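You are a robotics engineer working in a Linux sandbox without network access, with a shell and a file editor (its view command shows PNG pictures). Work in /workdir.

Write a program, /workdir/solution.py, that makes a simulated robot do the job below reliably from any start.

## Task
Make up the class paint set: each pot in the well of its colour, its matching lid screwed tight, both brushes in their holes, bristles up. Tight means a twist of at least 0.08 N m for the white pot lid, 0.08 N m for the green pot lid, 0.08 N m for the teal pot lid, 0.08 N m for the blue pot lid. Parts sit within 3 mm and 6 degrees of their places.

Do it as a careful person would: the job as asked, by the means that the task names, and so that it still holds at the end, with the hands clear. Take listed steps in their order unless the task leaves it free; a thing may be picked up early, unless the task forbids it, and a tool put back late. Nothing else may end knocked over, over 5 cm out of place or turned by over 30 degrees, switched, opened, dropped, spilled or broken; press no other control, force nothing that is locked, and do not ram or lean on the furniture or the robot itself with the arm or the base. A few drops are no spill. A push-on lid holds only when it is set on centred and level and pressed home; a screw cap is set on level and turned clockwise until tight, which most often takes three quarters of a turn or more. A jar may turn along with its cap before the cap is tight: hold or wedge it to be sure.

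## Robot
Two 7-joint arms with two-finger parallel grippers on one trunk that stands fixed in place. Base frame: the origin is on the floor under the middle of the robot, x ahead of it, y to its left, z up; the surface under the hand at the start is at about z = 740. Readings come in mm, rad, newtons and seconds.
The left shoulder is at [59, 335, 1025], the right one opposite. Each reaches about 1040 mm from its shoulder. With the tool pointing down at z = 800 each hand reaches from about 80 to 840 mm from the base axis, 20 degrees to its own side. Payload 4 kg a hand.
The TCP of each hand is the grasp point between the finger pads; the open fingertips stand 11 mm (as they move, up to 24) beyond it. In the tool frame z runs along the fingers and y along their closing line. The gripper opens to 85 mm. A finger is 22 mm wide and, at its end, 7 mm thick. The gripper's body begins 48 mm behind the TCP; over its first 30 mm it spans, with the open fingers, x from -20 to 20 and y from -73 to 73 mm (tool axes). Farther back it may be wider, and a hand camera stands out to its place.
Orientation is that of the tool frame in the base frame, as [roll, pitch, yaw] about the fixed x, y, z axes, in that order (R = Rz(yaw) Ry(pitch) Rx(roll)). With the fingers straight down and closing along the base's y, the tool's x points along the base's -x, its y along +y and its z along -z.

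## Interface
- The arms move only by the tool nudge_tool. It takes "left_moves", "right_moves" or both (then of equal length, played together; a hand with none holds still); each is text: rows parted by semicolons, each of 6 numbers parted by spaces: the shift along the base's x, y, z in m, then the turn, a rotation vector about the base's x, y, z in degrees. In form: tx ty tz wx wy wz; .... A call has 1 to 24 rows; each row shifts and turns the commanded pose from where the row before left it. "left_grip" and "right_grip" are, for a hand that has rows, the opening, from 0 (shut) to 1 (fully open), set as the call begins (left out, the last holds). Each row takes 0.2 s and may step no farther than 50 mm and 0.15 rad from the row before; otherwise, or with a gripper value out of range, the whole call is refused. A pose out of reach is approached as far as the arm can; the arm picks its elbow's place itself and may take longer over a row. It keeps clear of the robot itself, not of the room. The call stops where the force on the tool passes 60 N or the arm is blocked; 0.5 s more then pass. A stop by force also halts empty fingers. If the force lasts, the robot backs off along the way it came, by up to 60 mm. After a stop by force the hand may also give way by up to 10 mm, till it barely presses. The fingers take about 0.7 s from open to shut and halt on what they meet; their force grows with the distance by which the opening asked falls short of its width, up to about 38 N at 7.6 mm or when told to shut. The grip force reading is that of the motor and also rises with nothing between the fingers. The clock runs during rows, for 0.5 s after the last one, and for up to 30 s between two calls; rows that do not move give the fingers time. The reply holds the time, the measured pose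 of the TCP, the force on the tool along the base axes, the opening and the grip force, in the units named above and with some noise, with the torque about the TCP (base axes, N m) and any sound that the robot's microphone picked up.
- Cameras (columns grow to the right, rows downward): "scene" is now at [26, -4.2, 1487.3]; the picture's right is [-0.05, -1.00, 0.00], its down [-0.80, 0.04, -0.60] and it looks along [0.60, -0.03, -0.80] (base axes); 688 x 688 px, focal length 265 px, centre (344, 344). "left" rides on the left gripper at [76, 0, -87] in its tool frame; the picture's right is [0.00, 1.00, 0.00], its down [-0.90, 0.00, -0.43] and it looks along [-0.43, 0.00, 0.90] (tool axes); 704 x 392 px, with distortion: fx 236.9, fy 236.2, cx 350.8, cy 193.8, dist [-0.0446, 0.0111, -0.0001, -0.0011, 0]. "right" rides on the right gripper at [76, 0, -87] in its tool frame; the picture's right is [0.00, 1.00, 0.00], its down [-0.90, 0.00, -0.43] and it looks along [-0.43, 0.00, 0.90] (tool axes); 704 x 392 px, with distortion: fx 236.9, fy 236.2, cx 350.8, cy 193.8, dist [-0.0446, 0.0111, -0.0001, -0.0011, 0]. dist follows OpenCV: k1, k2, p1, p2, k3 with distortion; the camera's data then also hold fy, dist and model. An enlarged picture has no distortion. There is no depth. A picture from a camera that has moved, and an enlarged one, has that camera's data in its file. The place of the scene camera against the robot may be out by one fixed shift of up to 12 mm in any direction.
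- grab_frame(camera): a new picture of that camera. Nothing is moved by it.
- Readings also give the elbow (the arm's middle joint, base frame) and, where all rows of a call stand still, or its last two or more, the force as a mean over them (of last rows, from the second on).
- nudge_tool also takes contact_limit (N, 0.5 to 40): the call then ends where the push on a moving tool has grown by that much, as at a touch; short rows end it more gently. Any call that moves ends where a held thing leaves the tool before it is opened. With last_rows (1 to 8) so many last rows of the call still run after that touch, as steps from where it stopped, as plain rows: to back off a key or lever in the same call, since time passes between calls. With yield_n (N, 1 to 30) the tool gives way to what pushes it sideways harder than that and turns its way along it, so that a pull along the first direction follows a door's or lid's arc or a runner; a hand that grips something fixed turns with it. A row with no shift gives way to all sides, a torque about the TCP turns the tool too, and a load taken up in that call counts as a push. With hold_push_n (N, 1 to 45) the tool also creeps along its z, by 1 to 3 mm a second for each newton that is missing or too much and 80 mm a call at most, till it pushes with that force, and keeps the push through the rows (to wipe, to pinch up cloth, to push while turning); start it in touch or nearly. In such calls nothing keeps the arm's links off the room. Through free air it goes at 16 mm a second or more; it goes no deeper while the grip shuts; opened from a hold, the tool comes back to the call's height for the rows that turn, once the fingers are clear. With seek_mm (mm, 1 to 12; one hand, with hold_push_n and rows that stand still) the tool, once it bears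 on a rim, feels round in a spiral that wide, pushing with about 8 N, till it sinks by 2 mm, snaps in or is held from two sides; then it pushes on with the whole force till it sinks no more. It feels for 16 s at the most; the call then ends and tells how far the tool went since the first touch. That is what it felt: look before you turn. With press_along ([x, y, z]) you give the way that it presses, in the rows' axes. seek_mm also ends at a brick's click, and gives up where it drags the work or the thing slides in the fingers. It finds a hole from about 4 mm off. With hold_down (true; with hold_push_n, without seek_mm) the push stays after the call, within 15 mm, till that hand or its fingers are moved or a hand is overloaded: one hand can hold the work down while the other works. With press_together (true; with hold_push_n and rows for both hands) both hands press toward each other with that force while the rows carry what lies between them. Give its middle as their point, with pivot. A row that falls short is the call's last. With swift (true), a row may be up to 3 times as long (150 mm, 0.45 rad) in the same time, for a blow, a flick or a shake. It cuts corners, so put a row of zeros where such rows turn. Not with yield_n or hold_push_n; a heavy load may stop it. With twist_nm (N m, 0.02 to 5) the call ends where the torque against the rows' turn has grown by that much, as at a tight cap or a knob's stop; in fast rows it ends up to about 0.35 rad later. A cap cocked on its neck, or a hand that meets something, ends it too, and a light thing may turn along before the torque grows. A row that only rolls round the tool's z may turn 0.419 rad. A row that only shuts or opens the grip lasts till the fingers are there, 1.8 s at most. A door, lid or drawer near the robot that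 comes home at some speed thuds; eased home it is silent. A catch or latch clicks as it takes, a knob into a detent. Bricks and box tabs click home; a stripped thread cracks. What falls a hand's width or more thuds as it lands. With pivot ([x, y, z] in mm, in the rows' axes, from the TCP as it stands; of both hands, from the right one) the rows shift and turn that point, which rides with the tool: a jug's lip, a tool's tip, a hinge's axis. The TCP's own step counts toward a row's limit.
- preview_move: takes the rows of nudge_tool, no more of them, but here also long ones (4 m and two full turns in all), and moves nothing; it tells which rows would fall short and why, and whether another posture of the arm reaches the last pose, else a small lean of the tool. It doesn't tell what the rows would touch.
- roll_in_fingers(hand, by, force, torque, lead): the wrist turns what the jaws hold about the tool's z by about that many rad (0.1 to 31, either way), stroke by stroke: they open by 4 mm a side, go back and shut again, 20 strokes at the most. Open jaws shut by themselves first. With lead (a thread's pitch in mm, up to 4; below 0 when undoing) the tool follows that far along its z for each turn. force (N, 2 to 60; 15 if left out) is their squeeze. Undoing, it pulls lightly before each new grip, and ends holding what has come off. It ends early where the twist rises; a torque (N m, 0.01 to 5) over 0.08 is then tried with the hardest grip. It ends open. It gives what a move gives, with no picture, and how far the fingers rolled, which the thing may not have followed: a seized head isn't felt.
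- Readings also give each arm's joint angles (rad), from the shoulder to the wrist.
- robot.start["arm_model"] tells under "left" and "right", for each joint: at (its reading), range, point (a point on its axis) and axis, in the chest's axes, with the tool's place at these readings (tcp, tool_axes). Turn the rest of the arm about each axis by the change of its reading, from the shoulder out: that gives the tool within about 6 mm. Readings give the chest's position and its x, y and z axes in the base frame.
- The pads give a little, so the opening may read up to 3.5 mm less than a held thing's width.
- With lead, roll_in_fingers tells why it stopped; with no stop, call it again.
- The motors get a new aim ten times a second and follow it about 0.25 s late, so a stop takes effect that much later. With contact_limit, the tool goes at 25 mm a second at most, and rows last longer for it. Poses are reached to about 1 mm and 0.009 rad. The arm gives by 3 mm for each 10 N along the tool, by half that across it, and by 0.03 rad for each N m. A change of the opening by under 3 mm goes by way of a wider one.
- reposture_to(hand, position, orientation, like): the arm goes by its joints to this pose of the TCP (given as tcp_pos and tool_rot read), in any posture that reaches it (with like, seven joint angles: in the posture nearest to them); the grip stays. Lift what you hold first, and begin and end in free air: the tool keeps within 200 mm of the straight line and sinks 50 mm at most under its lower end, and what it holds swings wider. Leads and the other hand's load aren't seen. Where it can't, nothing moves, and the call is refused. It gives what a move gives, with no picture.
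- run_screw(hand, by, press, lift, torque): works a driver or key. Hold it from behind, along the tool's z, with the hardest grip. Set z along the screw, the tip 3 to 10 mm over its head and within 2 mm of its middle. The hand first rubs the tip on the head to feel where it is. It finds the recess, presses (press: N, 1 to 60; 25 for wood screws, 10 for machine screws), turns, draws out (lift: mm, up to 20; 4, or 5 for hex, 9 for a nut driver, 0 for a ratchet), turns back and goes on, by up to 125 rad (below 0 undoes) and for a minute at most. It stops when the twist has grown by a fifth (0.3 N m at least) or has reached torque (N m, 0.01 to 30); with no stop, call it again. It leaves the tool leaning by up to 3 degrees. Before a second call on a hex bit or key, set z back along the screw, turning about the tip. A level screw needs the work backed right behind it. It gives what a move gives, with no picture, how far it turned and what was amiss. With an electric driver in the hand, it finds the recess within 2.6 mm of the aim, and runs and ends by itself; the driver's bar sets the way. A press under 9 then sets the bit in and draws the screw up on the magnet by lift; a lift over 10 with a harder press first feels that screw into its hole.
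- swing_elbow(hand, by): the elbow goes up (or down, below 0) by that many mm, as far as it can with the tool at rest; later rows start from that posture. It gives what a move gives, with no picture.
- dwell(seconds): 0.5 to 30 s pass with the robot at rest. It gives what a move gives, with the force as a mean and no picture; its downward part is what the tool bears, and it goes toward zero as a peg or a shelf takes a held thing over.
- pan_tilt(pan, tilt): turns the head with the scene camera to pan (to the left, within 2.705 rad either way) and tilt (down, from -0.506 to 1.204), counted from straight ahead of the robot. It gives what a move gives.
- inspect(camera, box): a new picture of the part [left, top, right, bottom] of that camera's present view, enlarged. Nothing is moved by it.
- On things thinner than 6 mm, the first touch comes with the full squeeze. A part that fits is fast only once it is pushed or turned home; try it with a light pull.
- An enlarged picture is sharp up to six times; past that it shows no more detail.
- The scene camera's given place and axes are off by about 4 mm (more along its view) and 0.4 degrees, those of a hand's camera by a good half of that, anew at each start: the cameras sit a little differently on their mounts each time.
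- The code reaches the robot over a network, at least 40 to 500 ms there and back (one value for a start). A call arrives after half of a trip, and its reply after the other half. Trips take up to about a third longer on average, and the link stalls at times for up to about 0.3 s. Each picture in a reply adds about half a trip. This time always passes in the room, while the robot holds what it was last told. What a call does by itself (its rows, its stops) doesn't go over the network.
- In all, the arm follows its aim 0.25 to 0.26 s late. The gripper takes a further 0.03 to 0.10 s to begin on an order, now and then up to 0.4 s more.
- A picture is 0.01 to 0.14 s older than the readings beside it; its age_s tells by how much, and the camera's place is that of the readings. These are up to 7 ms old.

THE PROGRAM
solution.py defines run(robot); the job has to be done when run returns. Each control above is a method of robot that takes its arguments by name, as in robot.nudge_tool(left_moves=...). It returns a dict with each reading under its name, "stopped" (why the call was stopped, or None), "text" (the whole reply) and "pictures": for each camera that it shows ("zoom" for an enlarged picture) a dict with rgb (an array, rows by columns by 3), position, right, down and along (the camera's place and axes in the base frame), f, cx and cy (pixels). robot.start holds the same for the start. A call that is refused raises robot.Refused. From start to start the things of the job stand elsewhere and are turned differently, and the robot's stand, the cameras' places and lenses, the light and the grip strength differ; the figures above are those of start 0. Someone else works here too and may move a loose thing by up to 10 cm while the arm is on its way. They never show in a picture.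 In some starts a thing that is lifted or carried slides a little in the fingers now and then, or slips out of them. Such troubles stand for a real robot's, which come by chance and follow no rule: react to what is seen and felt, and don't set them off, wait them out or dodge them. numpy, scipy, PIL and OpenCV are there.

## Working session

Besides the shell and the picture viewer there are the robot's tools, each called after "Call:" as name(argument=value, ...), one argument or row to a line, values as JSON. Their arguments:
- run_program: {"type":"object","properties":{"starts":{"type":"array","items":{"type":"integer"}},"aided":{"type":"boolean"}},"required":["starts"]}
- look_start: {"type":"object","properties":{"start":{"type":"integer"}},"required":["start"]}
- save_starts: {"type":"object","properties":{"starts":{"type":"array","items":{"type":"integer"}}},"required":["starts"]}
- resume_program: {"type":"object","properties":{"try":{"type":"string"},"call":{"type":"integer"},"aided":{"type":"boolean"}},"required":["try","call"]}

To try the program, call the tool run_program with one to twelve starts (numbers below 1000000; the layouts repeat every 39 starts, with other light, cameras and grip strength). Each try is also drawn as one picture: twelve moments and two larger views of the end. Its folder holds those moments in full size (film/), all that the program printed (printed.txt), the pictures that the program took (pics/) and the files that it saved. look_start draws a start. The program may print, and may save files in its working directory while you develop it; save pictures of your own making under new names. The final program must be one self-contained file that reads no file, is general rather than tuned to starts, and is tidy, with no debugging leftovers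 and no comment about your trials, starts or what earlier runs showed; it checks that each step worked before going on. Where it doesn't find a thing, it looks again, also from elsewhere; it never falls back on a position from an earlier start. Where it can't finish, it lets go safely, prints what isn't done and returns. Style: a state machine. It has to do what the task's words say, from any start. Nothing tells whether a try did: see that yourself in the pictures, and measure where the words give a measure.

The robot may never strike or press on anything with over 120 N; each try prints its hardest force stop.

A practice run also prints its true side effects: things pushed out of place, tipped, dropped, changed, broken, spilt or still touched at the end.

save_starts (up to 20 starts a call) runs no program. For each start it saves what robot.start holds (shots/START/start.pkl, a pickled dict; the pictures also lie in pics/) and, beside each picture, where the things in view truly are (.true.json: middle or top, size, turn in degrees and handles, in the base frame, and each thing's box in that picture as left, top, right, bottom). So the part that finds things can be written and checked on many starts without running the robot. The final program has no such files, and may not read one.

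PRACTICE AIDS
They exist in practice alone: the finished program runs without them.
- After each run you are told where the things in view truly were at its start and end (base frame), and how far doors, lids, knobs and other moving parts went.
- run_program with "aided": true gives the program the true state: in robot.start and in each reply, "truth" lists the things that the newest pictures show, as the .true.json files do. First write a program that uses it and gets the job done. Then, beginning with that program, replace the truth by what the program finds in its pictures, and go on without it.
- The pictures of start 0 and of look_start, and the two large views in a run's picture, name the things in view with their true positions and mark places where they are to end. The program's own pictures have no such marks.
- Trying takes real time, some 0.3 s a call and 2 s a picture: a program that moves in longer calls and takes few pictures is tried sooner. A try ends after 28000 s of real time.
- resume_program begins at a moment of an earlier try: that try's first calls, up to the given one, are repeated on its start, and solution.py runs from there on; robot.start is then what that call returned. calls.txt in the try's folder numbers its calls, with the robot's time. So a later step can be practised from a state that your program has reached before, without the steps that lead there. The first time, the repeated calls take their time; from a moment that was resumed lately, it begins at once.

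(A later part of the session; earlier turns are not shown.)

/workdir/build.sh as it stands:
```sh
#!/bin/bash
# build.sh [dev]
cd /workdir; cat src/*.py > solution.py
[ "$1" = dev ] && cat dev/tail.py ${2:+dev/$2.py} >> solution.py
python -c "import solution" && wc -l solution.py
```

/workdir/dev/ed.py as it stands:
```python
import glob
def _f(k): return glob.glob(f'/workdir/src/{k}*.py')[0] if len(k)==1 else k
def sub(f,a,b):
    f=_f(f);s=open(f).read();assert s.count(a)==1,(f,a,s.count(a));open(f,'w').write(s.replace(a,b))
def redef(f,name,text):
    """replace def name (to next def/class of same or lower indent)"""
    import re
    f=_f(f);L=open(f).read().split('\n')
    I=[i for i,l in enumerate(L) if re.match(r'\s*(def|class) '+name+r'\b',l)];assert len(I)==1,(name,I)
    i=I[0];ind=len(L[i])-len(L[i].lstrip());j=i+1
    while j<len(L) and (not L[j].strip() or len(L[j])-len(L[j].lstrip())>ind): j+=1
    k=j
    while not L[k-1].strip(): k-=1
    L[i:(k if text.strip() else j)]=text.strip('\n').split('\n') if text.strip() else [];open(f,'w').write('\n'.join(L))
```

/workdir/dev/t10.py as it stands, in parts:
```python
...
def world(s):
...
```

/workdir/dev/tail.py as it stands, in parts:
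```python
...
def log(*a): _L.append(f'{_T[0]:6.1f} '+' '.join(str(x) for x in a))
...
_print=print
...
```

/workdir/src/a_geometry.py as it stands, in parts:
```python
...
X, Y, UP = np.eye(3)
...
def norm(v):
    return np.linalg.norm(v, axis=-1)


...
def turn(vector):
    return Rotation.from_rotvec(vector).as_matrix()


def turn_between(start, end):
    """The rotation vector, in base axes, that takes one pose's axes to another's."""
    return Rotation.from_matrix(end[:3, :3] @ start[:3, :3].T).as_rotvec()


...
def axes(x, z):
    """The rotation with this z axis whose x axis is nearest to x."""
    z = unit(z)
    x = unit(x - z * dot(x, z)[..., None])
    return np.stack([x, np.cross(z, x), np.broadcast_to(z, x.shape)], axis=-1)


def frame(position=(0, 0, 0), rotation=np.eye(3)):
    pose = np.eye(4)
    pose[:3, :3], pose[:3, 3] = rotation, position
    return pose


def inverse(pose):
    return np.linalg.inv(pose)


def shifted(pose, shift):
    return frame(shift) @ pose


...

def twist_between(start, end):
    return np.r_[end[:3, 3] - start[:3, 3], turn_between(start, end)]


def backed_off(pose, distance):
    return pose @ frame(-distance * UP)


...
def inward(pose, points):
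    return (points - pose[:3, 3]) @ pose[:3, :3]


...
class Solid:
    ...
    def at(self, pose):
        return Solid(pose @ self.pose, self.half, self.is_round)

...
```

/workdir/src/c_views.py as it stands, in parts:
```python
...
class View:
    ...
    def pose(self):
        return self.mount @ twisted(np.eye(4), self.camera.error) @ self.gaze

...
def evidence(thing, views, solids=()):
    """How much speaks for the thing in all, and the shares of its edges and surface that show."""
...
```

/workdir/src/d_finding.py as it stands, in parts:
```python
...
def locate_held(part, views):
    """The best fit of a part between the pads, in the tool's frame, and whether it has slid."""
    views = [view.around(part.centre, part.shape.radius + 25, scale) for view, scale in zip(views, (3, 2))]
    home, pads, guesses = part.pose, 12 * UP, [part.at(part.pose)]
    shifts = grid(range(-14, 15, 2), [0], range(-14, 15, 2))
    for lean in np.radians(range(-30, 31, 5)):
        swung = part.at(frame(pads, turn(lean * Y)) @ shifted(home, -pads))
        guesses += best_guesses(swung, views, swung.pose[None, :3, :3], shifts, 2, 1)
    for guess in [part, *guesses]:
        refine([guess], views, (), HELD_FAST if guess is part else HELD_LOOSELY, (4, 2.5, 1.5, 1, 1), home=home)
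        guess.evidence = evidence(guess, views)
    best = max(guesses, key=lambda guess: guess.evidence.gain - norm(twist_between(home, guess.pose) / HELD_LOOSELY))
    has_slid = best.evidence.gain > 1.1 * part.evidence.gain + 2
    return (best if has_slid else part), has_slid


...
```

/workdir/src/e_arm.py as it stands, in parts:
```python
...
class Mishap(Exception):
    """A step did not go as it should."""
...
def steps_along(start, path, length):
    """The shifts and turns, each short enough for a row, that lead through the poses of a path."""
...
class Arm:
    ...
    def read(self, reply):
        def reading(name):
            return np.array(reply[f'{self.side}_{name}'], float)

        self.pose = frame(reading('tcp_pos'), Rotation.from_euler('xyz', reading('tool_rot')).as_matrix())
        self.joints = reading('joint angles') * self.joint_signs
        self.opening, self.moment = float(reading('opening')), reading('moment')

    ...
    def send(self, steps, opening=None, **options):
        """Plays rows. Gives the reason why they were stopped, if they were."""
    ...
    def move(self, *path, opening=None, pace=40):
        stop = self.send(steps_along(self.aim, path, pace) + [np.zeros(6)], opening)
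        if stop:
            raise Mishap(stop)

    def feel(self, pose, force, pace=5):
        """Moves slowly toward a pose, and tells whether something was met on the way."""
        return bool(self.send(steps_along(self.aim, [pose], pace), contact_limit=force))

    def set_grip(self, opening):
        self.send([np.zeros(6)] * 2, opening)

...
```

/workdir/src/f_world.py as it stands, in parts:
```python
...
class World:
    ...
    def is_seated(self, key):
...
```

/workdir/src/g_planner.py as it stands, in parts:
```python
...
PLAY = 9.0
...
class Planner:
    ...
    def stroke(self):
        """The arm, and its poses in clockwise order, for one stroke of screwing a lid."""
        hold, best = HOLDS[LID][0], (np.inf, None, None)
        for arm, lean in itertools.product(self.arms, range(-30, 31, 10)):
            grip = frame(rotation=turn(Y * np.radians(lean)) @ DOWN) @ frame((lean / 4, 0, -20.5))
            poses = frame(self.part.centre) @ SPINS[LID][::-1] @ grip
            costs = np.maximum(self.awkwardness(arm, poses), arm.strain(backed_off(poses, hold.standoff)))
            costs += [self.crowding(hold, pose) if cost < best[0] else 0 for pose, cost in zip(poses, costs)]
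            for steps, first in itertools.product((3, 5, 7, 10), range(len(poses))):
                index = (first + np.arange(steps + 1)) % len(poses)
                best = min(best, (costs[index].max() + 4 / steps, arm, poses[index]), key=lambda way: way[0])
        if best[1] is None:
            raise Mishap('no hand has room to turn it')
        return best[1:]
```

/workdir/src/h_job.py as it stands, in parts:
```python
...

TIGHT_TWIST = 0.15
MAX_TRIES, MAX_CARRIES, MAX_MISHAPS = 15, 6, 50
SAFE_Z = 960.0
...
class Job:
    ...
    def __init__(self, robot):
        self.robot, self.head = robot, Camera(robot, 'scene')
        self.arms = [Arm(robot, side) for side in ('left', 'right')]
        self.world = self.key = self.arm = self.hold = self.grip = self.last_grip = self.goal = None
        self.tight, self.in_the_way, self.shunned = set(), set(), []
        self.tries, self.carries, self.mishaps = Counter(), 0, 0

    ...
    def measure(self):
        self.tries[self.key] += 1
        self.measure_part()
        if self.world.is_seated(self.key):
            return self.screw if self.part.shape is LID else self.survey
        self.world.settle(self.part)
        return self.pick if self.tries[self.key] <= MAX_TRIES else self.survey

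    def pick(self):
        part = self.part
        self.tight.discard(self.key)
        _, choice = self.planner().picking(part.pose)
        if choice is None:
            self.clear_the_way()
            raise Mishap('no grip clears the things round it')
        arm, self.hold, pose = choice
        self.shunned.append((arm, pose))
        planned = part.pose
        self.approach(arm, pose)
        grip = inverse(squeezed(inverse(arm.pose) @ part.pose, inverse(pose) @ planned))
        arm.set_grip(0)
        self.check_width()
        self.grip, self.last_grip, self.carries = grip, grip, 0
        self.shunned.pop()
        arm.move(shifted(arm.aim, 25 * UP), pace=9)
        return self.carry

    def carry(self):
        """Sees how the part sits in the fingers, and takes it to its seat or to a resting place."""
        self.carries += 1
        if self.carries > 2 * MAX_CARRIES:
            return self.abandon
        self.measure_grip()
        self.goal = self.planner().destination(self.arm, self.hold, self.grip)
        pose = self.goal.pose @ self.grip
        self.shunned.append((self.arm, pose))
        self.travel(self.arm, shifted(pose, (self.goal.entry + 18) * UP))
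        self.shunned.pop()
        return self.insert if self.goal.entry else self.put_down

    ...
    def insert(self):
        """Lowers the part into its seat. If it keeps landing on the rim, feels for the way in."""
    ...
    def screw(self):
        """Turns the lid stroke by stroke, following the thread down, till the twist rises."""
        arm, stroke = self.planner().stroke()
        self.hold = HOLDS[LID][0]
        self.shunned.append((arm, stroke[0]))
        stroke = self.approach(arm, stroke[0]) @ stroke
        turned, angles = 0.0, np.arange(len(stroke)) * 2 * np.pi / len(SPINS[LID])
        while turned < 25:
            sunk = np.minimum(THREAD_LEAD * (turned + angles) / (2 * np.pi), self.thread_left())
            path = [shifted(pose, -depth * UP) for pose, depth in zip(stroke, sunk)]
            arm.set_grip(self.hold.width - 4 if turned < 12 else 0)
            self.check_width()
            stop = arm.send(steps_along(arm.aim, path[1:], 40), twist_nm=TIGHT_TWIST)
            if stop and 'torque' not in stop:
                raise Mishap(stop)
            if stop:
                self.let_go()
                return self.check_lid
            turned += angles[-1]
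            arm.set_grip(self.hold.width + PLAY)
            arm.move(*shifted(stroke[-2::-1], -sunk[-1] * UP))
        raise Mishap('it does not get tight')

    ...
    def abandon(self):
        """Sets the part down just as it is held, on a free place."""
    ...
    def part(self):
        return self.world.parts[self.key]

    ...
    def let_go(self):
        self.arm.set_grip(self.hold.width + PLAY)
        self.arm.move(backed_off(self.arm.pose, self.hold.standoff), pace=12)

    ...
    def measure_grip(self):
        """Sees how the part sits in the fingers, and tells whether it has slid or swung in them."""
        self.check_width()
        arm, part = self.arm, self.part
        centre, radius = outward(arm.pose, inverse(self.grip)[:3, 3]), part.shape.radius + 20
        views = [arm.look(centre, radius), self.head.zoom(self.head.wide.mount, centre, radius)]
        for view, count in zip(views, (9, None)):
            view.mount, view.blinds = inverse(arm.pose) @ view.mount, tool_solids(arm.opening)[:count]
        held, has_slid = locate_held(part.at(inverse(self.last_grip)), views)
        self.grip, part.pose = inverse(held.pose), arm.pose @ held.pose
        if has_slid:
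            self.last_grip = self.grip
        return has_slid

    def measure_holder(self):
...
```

View /workdir/v/a.png

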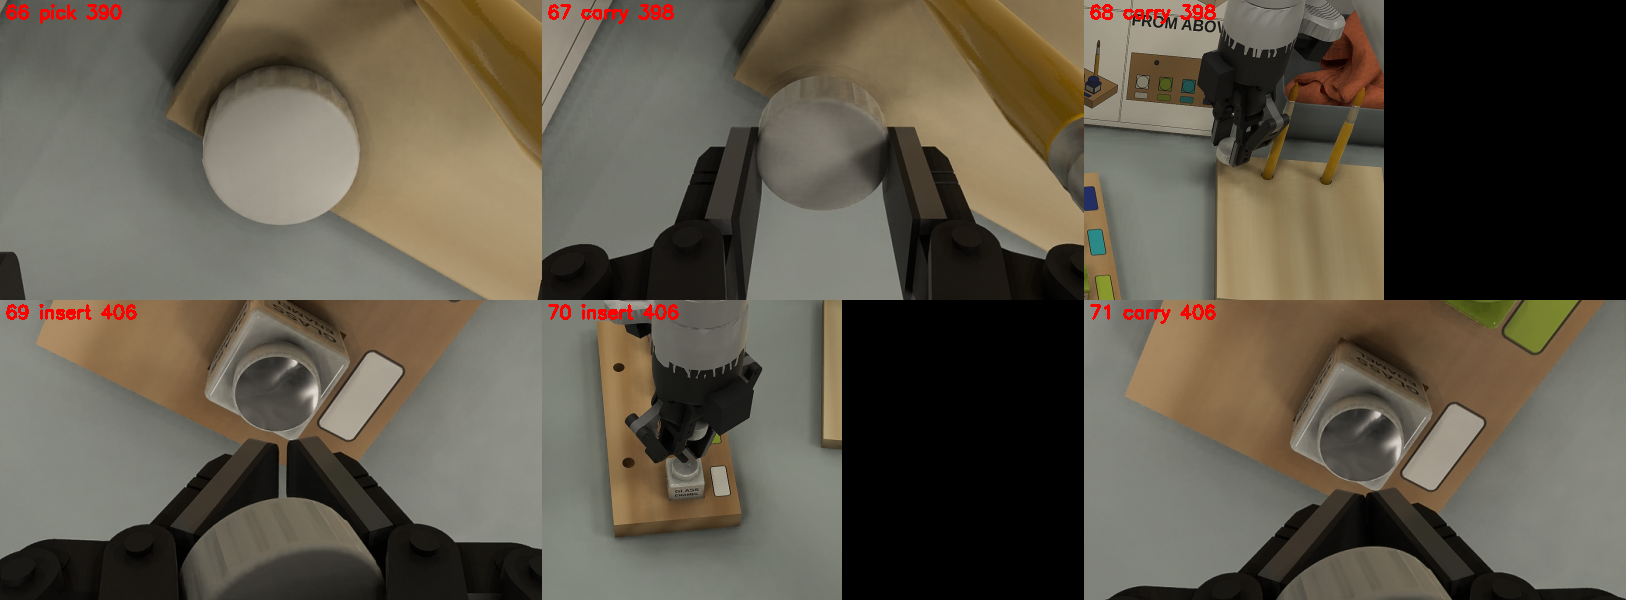

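```bash
cd /workdir
python - <<'E'
import sys;sys.path.insert(0,'dev')
from ed import *
sub('d',"""    has_slid = best.evidence.gain > 1.1 * part.evidence.gain + 2
    return (best if has_slid else part), has_slid
""","""    return best if best.evidence.gain > 1.1 * part.evidence.gain + 2 else part
""")
sub('d','''in the tool's frame, and whether it has slid."""''','''in the tool's frame. Most likely it has not slid."""''')
sub('e',"self.opening, self.moment = float(reading('opening')), reading('moment')","self.opening, self.squeeze = float(reading('opening')), float(reading('gripper_force'))\n        self.moment = reading('moment')")
sub('h',"""        held, has_slid = locate_held(part.at(inverse(self.last_grip)), views)
        self.grip, part.pose = inverse(held.pose), arm.pose @ held.pose
        if has_slid:
            self.last_grip = self.grip
        return has_slid
""","""        held = locate_held(part.at(inverse(self.last_grip)), views)
        self.grip, part.pose, part.evidence = inverse(held.pose), arm.pose @ held.pose, held.evidence
        if norm(held.skin - inward(self.last_grip, part.shape.skin)).max() < 2.8 and self.is_on_the_pads():
            return False
        self.last_grip = self.grip
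        return True

    def is_on_the_pads(self):
        \"\"\"A part that slips toward the palm lets the fingertips fold, and the squeeze falls.\"\"\"
        return self.part.evidence.edges > 0.38 and self.arm.squeeze > 0.6 * self.full_squeeze
""")
sub('h',"""        if self.carries > 2 * MAX_CARRIES:
            return self.abandon
        self.measure_grip()
""","""        self.measure_grip()
        if self.carries > 2 * MAX_CARRIES or not self.is_on_the_pads():
            return self.abandon
""")
sub('h',"self.grip, self.last_grip, self.carries = grip, grip, 0","self.grip, self.last_grip, self.carries, self.full_squeeze = grip, grip, 0, arm.squeeze")
sub('h',"self.tries, self.carries, self.mishaps = Counter(), 0, 0","self.tries, self.carries, self.mishaps, self.full_squeeze = Counter(), 0, 0, 0.0")
E
cat > lg.sh <<'E'
#!/bin/bash
# lg.sh run t0 t1 [q]   or  lg.sh run 'pattern' nlines
if [[ "$2" =~ ^[0-9.]+$ ]]; then awk -v a=$2 -v b=$3 '$1>=a && $1<=b' /workdir/runs/$1/log.txt; else grep -m1 -A$3 "$2" /workdir/runs/$1/log.txt; fi | sed -E "s/ +/ /g; s/nudge //; s/'//g; s/(left|right)_grip/g/; s/\[ /[/g; s/ \]/]/g; s/contact_limit/cl/; s/, hold_push_n: 6, press_along: \[0, 0, -1\]//; s/stopped in row ([0-9]+) \([a-z]+ hand\)/STOP \1/" | if [ "$4" = q ]; then cat; else sed -E 's/ q \[[^]]*\]//'; fi | cut -c1-${W:-150}
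E
./lg.sh 012_start1 "STATE insert .* lid" 36; grep -h "torque" runs/012_start*/log.txt | sed -E 's/.*F \[(.*)\] Mz (\S+) op (\S+ \S+).*row ([0-9]+).*/\2 r\4/' | tr '\n' ';'
```

```text
 305.6 STATE insert teal lid pic 65
 305.6 in hand [0.2 0.1 0. 0. -0.4 0.]
 305.6 holder seen [-0.2 0.2 -0. -0. 0. -0.] target [501.05 28.64 826.33] tool z [0.13 0.13 -0.98]
 307.6 #199 r [500.8 29. 843.9] F [-0.3 0.2 -0.4] Mz 0.03 op 33.9 36.7 
 308.6 #200 r [501.5 28.7 836.4] F [-0.7 -0.3 -0.2] Mz -0.05 op 33.9 37.3 
 310.6 #201 r {cl: 3} [501. 28.2 825.8] F [0.5 1.2 -0.5] Mz 0.02 op 33.9 36.7 STOP 7: the force on the tool changed by as much as was asked; the comma
 310.6 STATE release teal lid pic 68
 311.8 #202 r {g: 0.51} [501. 28.1 825.8] F [0.3 0. -0.7] Mz 0.01 op 42.8 0.0 
 313.4 #203 r [496.4 23.5 865.3] F [-0.3 -0.2 -0.4] Mz 0.02 op 42.8 0.0 
 313.4 STATE measure teal lid pic 68
 316.5 #205 r [500.2 -42.2 959.9] F [-0.1 -0.8 0.] Mz 0.03 op 42.8 0.0 
 319.3 #208 r [400.6 80.7 960.5] F [1. 0.3 0.] Mz 0.02 op 42.8 0.1 
 319.3 measured teal lid [504.18 31.31 804.47] [0.02 0.01 1.]
 319.3 STATE screw teal lid pic 70
 321.6 #210 r [399.7 81. 998.5] F [0. -0.2 -0.7] Mz 0.0 op 42.8 0.0 
 326.5 #212 r [400.6 -499.1 1000.5] F [0.8 0. 0.3] Mz 0.02 op 42.8 0.0 
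 328.2 #213 r repos [400.2 -499.8 999.9] F [0.7 0.4 1.1] Mz 0.04 op 42.8 0.1 
 333.3 #215 l [504.4 30.8 864.3] F [0.1 0.2 1.] Mz -0.01 op 44.6 0.0 
 334.4 #217 l {g: 0.51} [504.4 31.6 864.6] F [-0.5 0.3 -0.2] Mz 0.0 op 42.6 0.1 
 336.6 #218 l {cl: 4} [503.6 32.4 824.8] F [0. -1. -0.4] Mz 0.01 op 42.6 0.0 
 336.6 approach fix [-0.03 0.47 0.] err [-0.6 0.6 -0.2 -0.3 -0.1 -0.] tool z [0. 0. -1.] w 34
 337.8 #219 l {g: 0.35} [503.5 32.5 824.7] F [-0.3 -0.1 -0.3] Mz 0.02 op 33.9 17.8 
 342.4 #220 l {twist_nm: 0.15} [504.4 31.5 823.5] F [1.3 0. 2.5] Mz -0.02 op 33.9 17.6 
 343.6 #221 l {g: 0.51} [504. 31.8 823.1] F [0.5 -0.4 -0.7] Mz 0.0 op 43.2 0.1 
 348.4 #222 l [504.2 31.9 823.5] F [0.3 -0.3 -0.1] Mz 0.01 op 43.2 0.0 
 349.6 #223 l {g: 0.35} [504.3 31.9 823.7] F [-0.3 -0.4 -0.2] Mz 0.03 op 33.9 17.1 
 354.2 #224 l {twist_nm: 0.15} [504. 32.2 822.2] F [2. -0.8 2.1] Mz -0.03 op 33.9 17.7 
 355.4 #225 l {g: 0.51} [503.8 32.3 822.] F [0.5 0.5 0.2] Mz 0.0 op 43.3 0.0 
 360.2 #226 l [504.8 31.2 821.5] F [0.8 -0.8 -0.1] Mz 0.0 op 43.3 0.1 
 361.4 #227 l {g: 0.35} [504.1 31.5 821.2] F [0.1 0.6 -0.3] Mz -0.03 op 33.7 18.0 
 366.0 #228 l {twist_nm: 0.15} [504.1 32.9 820.9] F [0.7 -0.6 -0.8] Mz 0.01 op 33.7 17.5 
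 367.3 #229 l {g: 0.51} [504.1 32.6 821.] F [-0.3 -0.5 -0.5] Mz -0.01 op 43.3 0.1 
 372.1 #230 l [503.8 31.9 821.7] F [0. 0.7 0.] Mz -0.02 op 43.3 0.0 
 373.4 #231 l {g: 0.35} [503.9 31.9 821.8] F [-0.5 -0.4 0.1] Mz 0.0 op 33.6 17.3 
 376.8 #232 l {twist_nm: 0.15} [503.9 31.3 821.] F [-0.6 0.3 -0.9] Mz -0.03 op 33.6 17.3 STOP 13: the torque grew by the amount asked; the commanded p
 377.9 #233 l {g: 0.51} [504.2 31.2 821.] F [-0.3 -0.4 0.] Mz 0.04 op 43.0 0.2 
 379.5 #234 l [504.8 32.6 860.3] F [-0.1 0.8 -0.1] Mz -0.03 op 43.0 0.1 
-0.03 r13;-0.06 r13;-0.01 r13;0.01 r13;-0.04 r13;-0.02 r13;-0.01 r13;0.03 r13;-0.01 r12;0.01 r13;-0.01 r13;-0.03 r13;-0.02 r13;-0.02 r13;0.01 r14;-0.03 r13;-0.02 r13;0.02 r14;0.01 r13;0.02 r13;-0.02 r13;0.03 r13;0.02 r13;0.04 r3;-0.02 r5;0.04 r17;-0.01 r15;-0.04 r13;
```

```bash
cd /workdir && sed -n '229,233p' runs/012_start1/calls.txt; cat > dev/x1.py <<'E'
def run(robot):
    a=Arm.__new__(Arm);a.robot=robot;a.side='left';a.joint_signs=np.ones(7);a.read(robot.start);a.aim=a.pose;p0=a.pose
    def ang(): return round(float(np.degrees(turn_between(p0,a.pose)[2])),1)
    def sweep(d,n):
        o=[]
        for k in range(n):
            a.send([np.r_[0,0,0,0,0,np.radians(d)]]+[np.zeros(6)]*4);o.append(f'{ang()}:{a.moment[2]}')
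        _print(*o)
    a.set_grip(0)
    sweep(0.7,14)
    sweep(-0.7,24)
    sweep(0.7,12)
E
./build.sh dev x1
```

```text
229 367.3 s nudge_tool
230 372.1 s nudge_tool
231 373.4 s nudge_tool
232 376.8 s nudge_tool
233 377.9 s nudge_tool
1687 solution.py
```

Call:
resume_program(
  try="012_start1",
  call=232,
)

```text
start 1: the program ran to its end; ended at 458 s after 51 calls; force stops 0; side effects: set lid teal is still touched; picture: runs/013_start1/film.png
truly, at the start (base frame, mm): paint pot holder middle [534.0, 12.0, 754.0], turned 166.0 degrees; white enamel pot middle [650.0, 223.0, 778.0], turned 80.0 degrees; green enamel pot middle [505.0, 384.0, 766.0], turned -40.0 degrees; teal enamel pot middle [457.0, 156.0, 766.0], turned 25.0 degrees; blue enamel pot middle [561.0, 317.0, 778.0], turned 2.0 degrees; chubby yellow brush middle [688.0, -345.0, 821.0], turned -90.0 degrees; chubby yellow brush middle [688.0, -275.0, 821.0], turned -90.0 degrees; white pot lid middle [471.0, -281.0, 746.0], turned -71.0 degrees; green pot lid middle [672.0, -448.0, 746.0], turned -179.0 degrees; teal pot lid middle [498.0, -417.0, 756.0], turned 159.0 degrees; blue pot lid middle [605.0, -187.0, 746.0], turned -123.0 degrees; pot board middle [597.0, 250.0, 746.0], turned -95.0 degrees; lid board middle [608.0, -315.0, 749.0], turned -90.0 degrees; leaflet middle [859.0, -10.0, 873.0], turned -87.0 degrees
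truly, at the end (base frame, mm): paint pot holder middle [534.0, 12.0, 754.0], turned 165.0 degrees; white enamel pot middle [633.0, -1.0, 778.0], turned 76.0 degrees; green enamel pot middle [569.0, 15.0, 778.0], turned -105.0 degrees; teal enamel pot middle [505.0, 32.0, 778.0], turned 77.0 degrees; blue enamel pot middle [441.0, 48.0, 778.0], turned -14.0 degrees; chubby yellow brush middle [688.0, -345.0, 821.0], turned -90.0 degrees; chubby yellow brush middle [688.0, -275.0, 821.0], turned -90.0 degrees; white pot lid middle [471.0, -281.0, 746.0], turned -71.0 degrees; green pot lid middle [672.0, -448.0, 746.0], turned -179.0 degrees; teal pot lid middle [504.0, 32.0, 801.0], turned 162.0 degrees; blue pot lid middle [605.0, -187.0, 746.0], turned -123.0 degrees; pot board middle [597.0, 250.0, 746.0], turned -95.0 degrees; leaflet middle [859.0, -10.0, 873.0], turned -87.0 degrees; lid board middle [608.0, -315.0, 749.0], turned -90.0 degrees
0.8:-0.01 1.6:-0.01 2.2:-0.11 2.8:-0.11 3.5:-0.15 4.3:-0.12 5.1:-0.12 5.6:-0.15 6.3:-0.14 7.1:-0.13 7.9:-0.16 8.6:-0.16 9.2:-0.14 9.9:-0.16
9.4:0.04 8.9:0.0 7.9:0.0 7.4:-0.02 6.6:0.02 6.1:0.0 5.5:0.14 4.8:0.14 4.0:0.13 3.2:0.14 2.7:0.15 2.0:0.14 1.2:0.13 0.4:0.11 -0.1:0.13 -0.9:0.13 -1.6:0.13 -2.0:0.2 -2.2:0.46 -2.6:0.64 -3.4:0.67 -4.1:0.73 -4.7:0.72 -5.5:0.76
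-5.3:0.42 -5.1:0.12 -4.6:-0.01 -4.1:-0.02 -3.3:-0.03 -2.5:-0.03 -2.0:0.0 -1.1:-0.06 -0.6:-0.16 0.1:-0.13 0.9:-0.11 1.3:-0.16
```

```bash
cd /workdir
cat > dev/x1.py <<'E'
def run(robot):
    a=Arm.__new__(Arm);a.robot=robot;a.side='right';a.joint_signs=np.ones(7);a.read(robot.start);a.aim=a.pose;p0=a.pose
    def tr(s):
        r=robot.grab_frame(camera='right');t=[t for t in r['truth'] if t['name']=='teal pot lid'][0];_print(s,t['centre'],t['tilt'],t['yaw'],a.pose[:3,3]);return np.array(t['centre'])
    c=tr('hover')
    p=frame(c,turn(np.radians(11)*a.pose[:3,0]))@shifted(a.pose,-c)
    a.move(p);tr('tilted')
    a.feel(shifted(p,-16*UP),3,2);tr('down')
    a.set_grip(43);tr('open')
    a.move(backed_off(a.pose,30));c=tr('away')
    q=frame(c+20.5*UP,axes(p0[:3,0],-UP))
    a.move(backed_off(q,20));a.move(q);a.set_grip(30);tr('regrip')
    r=robot.roll_in_fingers(hand='right',by=13,force=20,torque=.12,lead=3);a.read(r);_print(r['stopped'],[f'{k} {v}' for k,v in r.items() if 'roll' in k]);tr('screwed')
E
./build.sh dev x1
```

```text
1688 solution.py
```

Call:
resume_program(
  try="012_start1",
  call=200,
  aided=true,
)

```text
start 1: the program ran to its end; ended at 362 s after 15 calls; force stops 0; side effects: none; picture: runs/014_start1/film.png
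truly, at the start (base frame, mm): paint pot holder middle [534.0, 12.0, 754.0], turned 166.0 degrees; white enamel pot middle [650.0, 223.0, 778.0], turned 80.0 degrees; green enamel pot middle [505.0, 384.0, 766.0], turned -40.0 degrees; teal enamel pot middle [457.0, 156.0, 766.0], turned 25.0 degrees; blue enamel pot middle [561.0, 317.0, 778.0], turned 2.0 degrees; chubby yellow brush middle [688.0, -345.0, 821.0], turned -90.0 degrees; chubby yellow brush middle [688.0, -275.0, 821.0], turned -90.0 degrees; white pot lid middle [471.0, -281.0, 746.0], turned -71.0 degrees; green pot lid middle [672.0, -448.0, 746.0], turned -179.0 degrees; teal pot lid middle [498.0, -417.0, 756.0], turned 159.0 degrees; blue pot lid middle [605.0, -187.0, 746.0], turned -123.0 degrees; pot board middle [597.0, 250.0, 746.0], turned -95.0 degrees; lid board middle [608.0, -315.0, 749.0], turned -90.0 degrees; leaflet middle [859.0, -10.0, 873.0], turned -87.0 degrees
truly, at the end (base frame, mm): paint pot holder middle [533.0, 12.0, 754.0], turned 165.0 degrees; white enamel pot middle [633.0, -1.0, 778.0], turned 76.0 degrees; green enamel pot middle [569.0, 15.0, 778.0], turned -105.0 degrees; teal enamel pot middle [504.0, 31.0, 778.0], turned 75.0 degrees; blue enamel pot middle [441.0, 48.0, 778.0], turned -14.0 degrees; chubby yellow brush middle [688.0, -345.0, 821.0], turned -90.0 degrees; chubby yellow brush middle [688.0, -275.0, 821.0], turned -90.0 degrees; white pot lid middle [471.0, -281.0, 746.0], turned -71.0 degrees; green pot lid middle [672.0, -448.0, 746.0], turned -179.0 degrees; teal pot lid middle [504.0, 31.0, 801.0], turned 163.0 degrees; blue pot lid middle [605.0, -187.0, 746.0], turned -123.0 degrees; pot board middle [597.0, 250.0, 746.0], turned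 -95.0 degrees; leaflet middle [859.0, -10.0, 873.0], turned -87.0 degrees; lid board middle [608.0, -315.0, 749.0], turned -90.0 degrees
hover [505.0, 32.0, 816.0] 0 -22.0 [501.3  28.6 836.2]
tilted [504.0, 32.0, 815.0] 11 -19.0 [504.1  25.8 835.1]
down [505.0, 31.0, 808.0] 11 -19.0 [504.5  25.1 827.6]
open [505.0, 31.0, 805.0] 0 -16.0 [504.5  25.1 827.6]
away [505.0, 31.0, 805.0] 0 -16.0 [503.6  17.4 856.1]
regrip [505.0, 31.0, 805.0] 0 -16.0 [504.6  30.9 825.4]
the twist at the wrist rose to the torque asked for ['fingers rolled 9.111']
screwed [504.0, 31.0, 801.0] 0 163.0 [504.1  31.5 821.1]
```

```bash
cd /workdir
python - <<'E'
import sys;sys.path.insert(0,'dev')
from ed import *
sub('e',"\n        self.moment = reading('moment')","")
sub('e','''    def set_grip(self, opening):''','''    def twist(self, steps, torque):
        """Turns what the fingers hold, and tells whether it came to resist with this torque."""
        stop = self.send(steps, twist_nm=torque)
        if stop and 'torque' not in stop:
            raise Mishap(stop)
        return bool(stop)

    def set_grip(self, opening):''')
sub('h',"TIGHT_TWIST = 0.15\n","SNUG_TWIST, PROOF_TWIST = 0.14, 0.2\n")
sub('h',"""            stop = arm.send(steps_along(arm.aim, path[1:], 40), twist_nm=TIGHT_TWIST)
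            if stop and 'torque' not in stop:
                raise Mishap(stop)
            if stop:
                self.let_go()
                return self.check_lid
            turned += angles[-1]
            arm.set_grip(self.hold.width + PLAY)
            arm.move(*shifted(stroke[-2::-1], -sunk[-1] * UP))
""","""            if arm.twist(steps_along(arm.aim, path[1:], 40), SNUG_TWIST):
                arm.set_grip(0)
                if arm.twist([twist_between(arm.aim, spun(arm.aim, self.part.centre, -0.02))] * 14, PROOF_TWIST):
                    self.threaded.add(self.key)
                    self.let_go()
                    return self.check_lid
            reached = np.argmin([norm(turn_between(arm.pose, pose)) for pose in path])
            turned += max(angles[reached], 1)
            arm.set_grip(self.hold.width + PLAY)
            arm.move(*shifted(stroke[reached::-1], -sunk[reached] * UP))
""")
sub('a','''def twist_between(start, end):''','''def spun(pose, centre, angle):
    """The pose turned about the vertical through a point."""
    return frame(centre, turn(angle * UP)) @ shifted(pose, -centre)


def twist_between(start, end):''')
sub('h',"self.tight, self.in_the_way, self.shunned = set(), set(), []","self.threaded, self.tight, self.in_the_way, self.shunned = set(), set(), set(), []")
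sub('h',"""        if self.world.is_seated(self.key):
            return self.screw""","""        if self.world.is_seated(self.key) or self.key in self.threaded:
            return self.screw""")
sub('h',"        self.tight.discard(self.key)\n","")
sub('g',"(costs[index].max() + 4 / steps, arm, poses[index])","(costs[index].max() + 4 / steps + 0.2 * arm.is_parked, arm, poses[index])")
E
./build.sh dev; cat > sm.sh <<'E'
#!/bin/bash
for d in /workdir/runs/$1_start*; do echo "== ${d##*start}: $(grep -c SLID $d/log.txt) slid, $(grep -c 'STATE abandon' $d/log.txt) abandon, $(grep -c seek_mm $d/log.txt) seek, $(grep -c 'STATE pick' $d/log.txt) picks"; grep PRINT $d/log.txt | grep -v "Not done" | cut -c14- | sed -E 's/stopped in row [0-9]+ \([a-z]+ hand\): //; s/; the commanded.*//' | sort | uniq -c | sed -E 's/ +/ /g'; done
E
chmod +x sm.sh; (for i in $(seq 100); do free -m | awk 'NR==2{print $3}'; sleep 5; done > /tmp/mem.txt &)
```

```text
1686 solution.py
```

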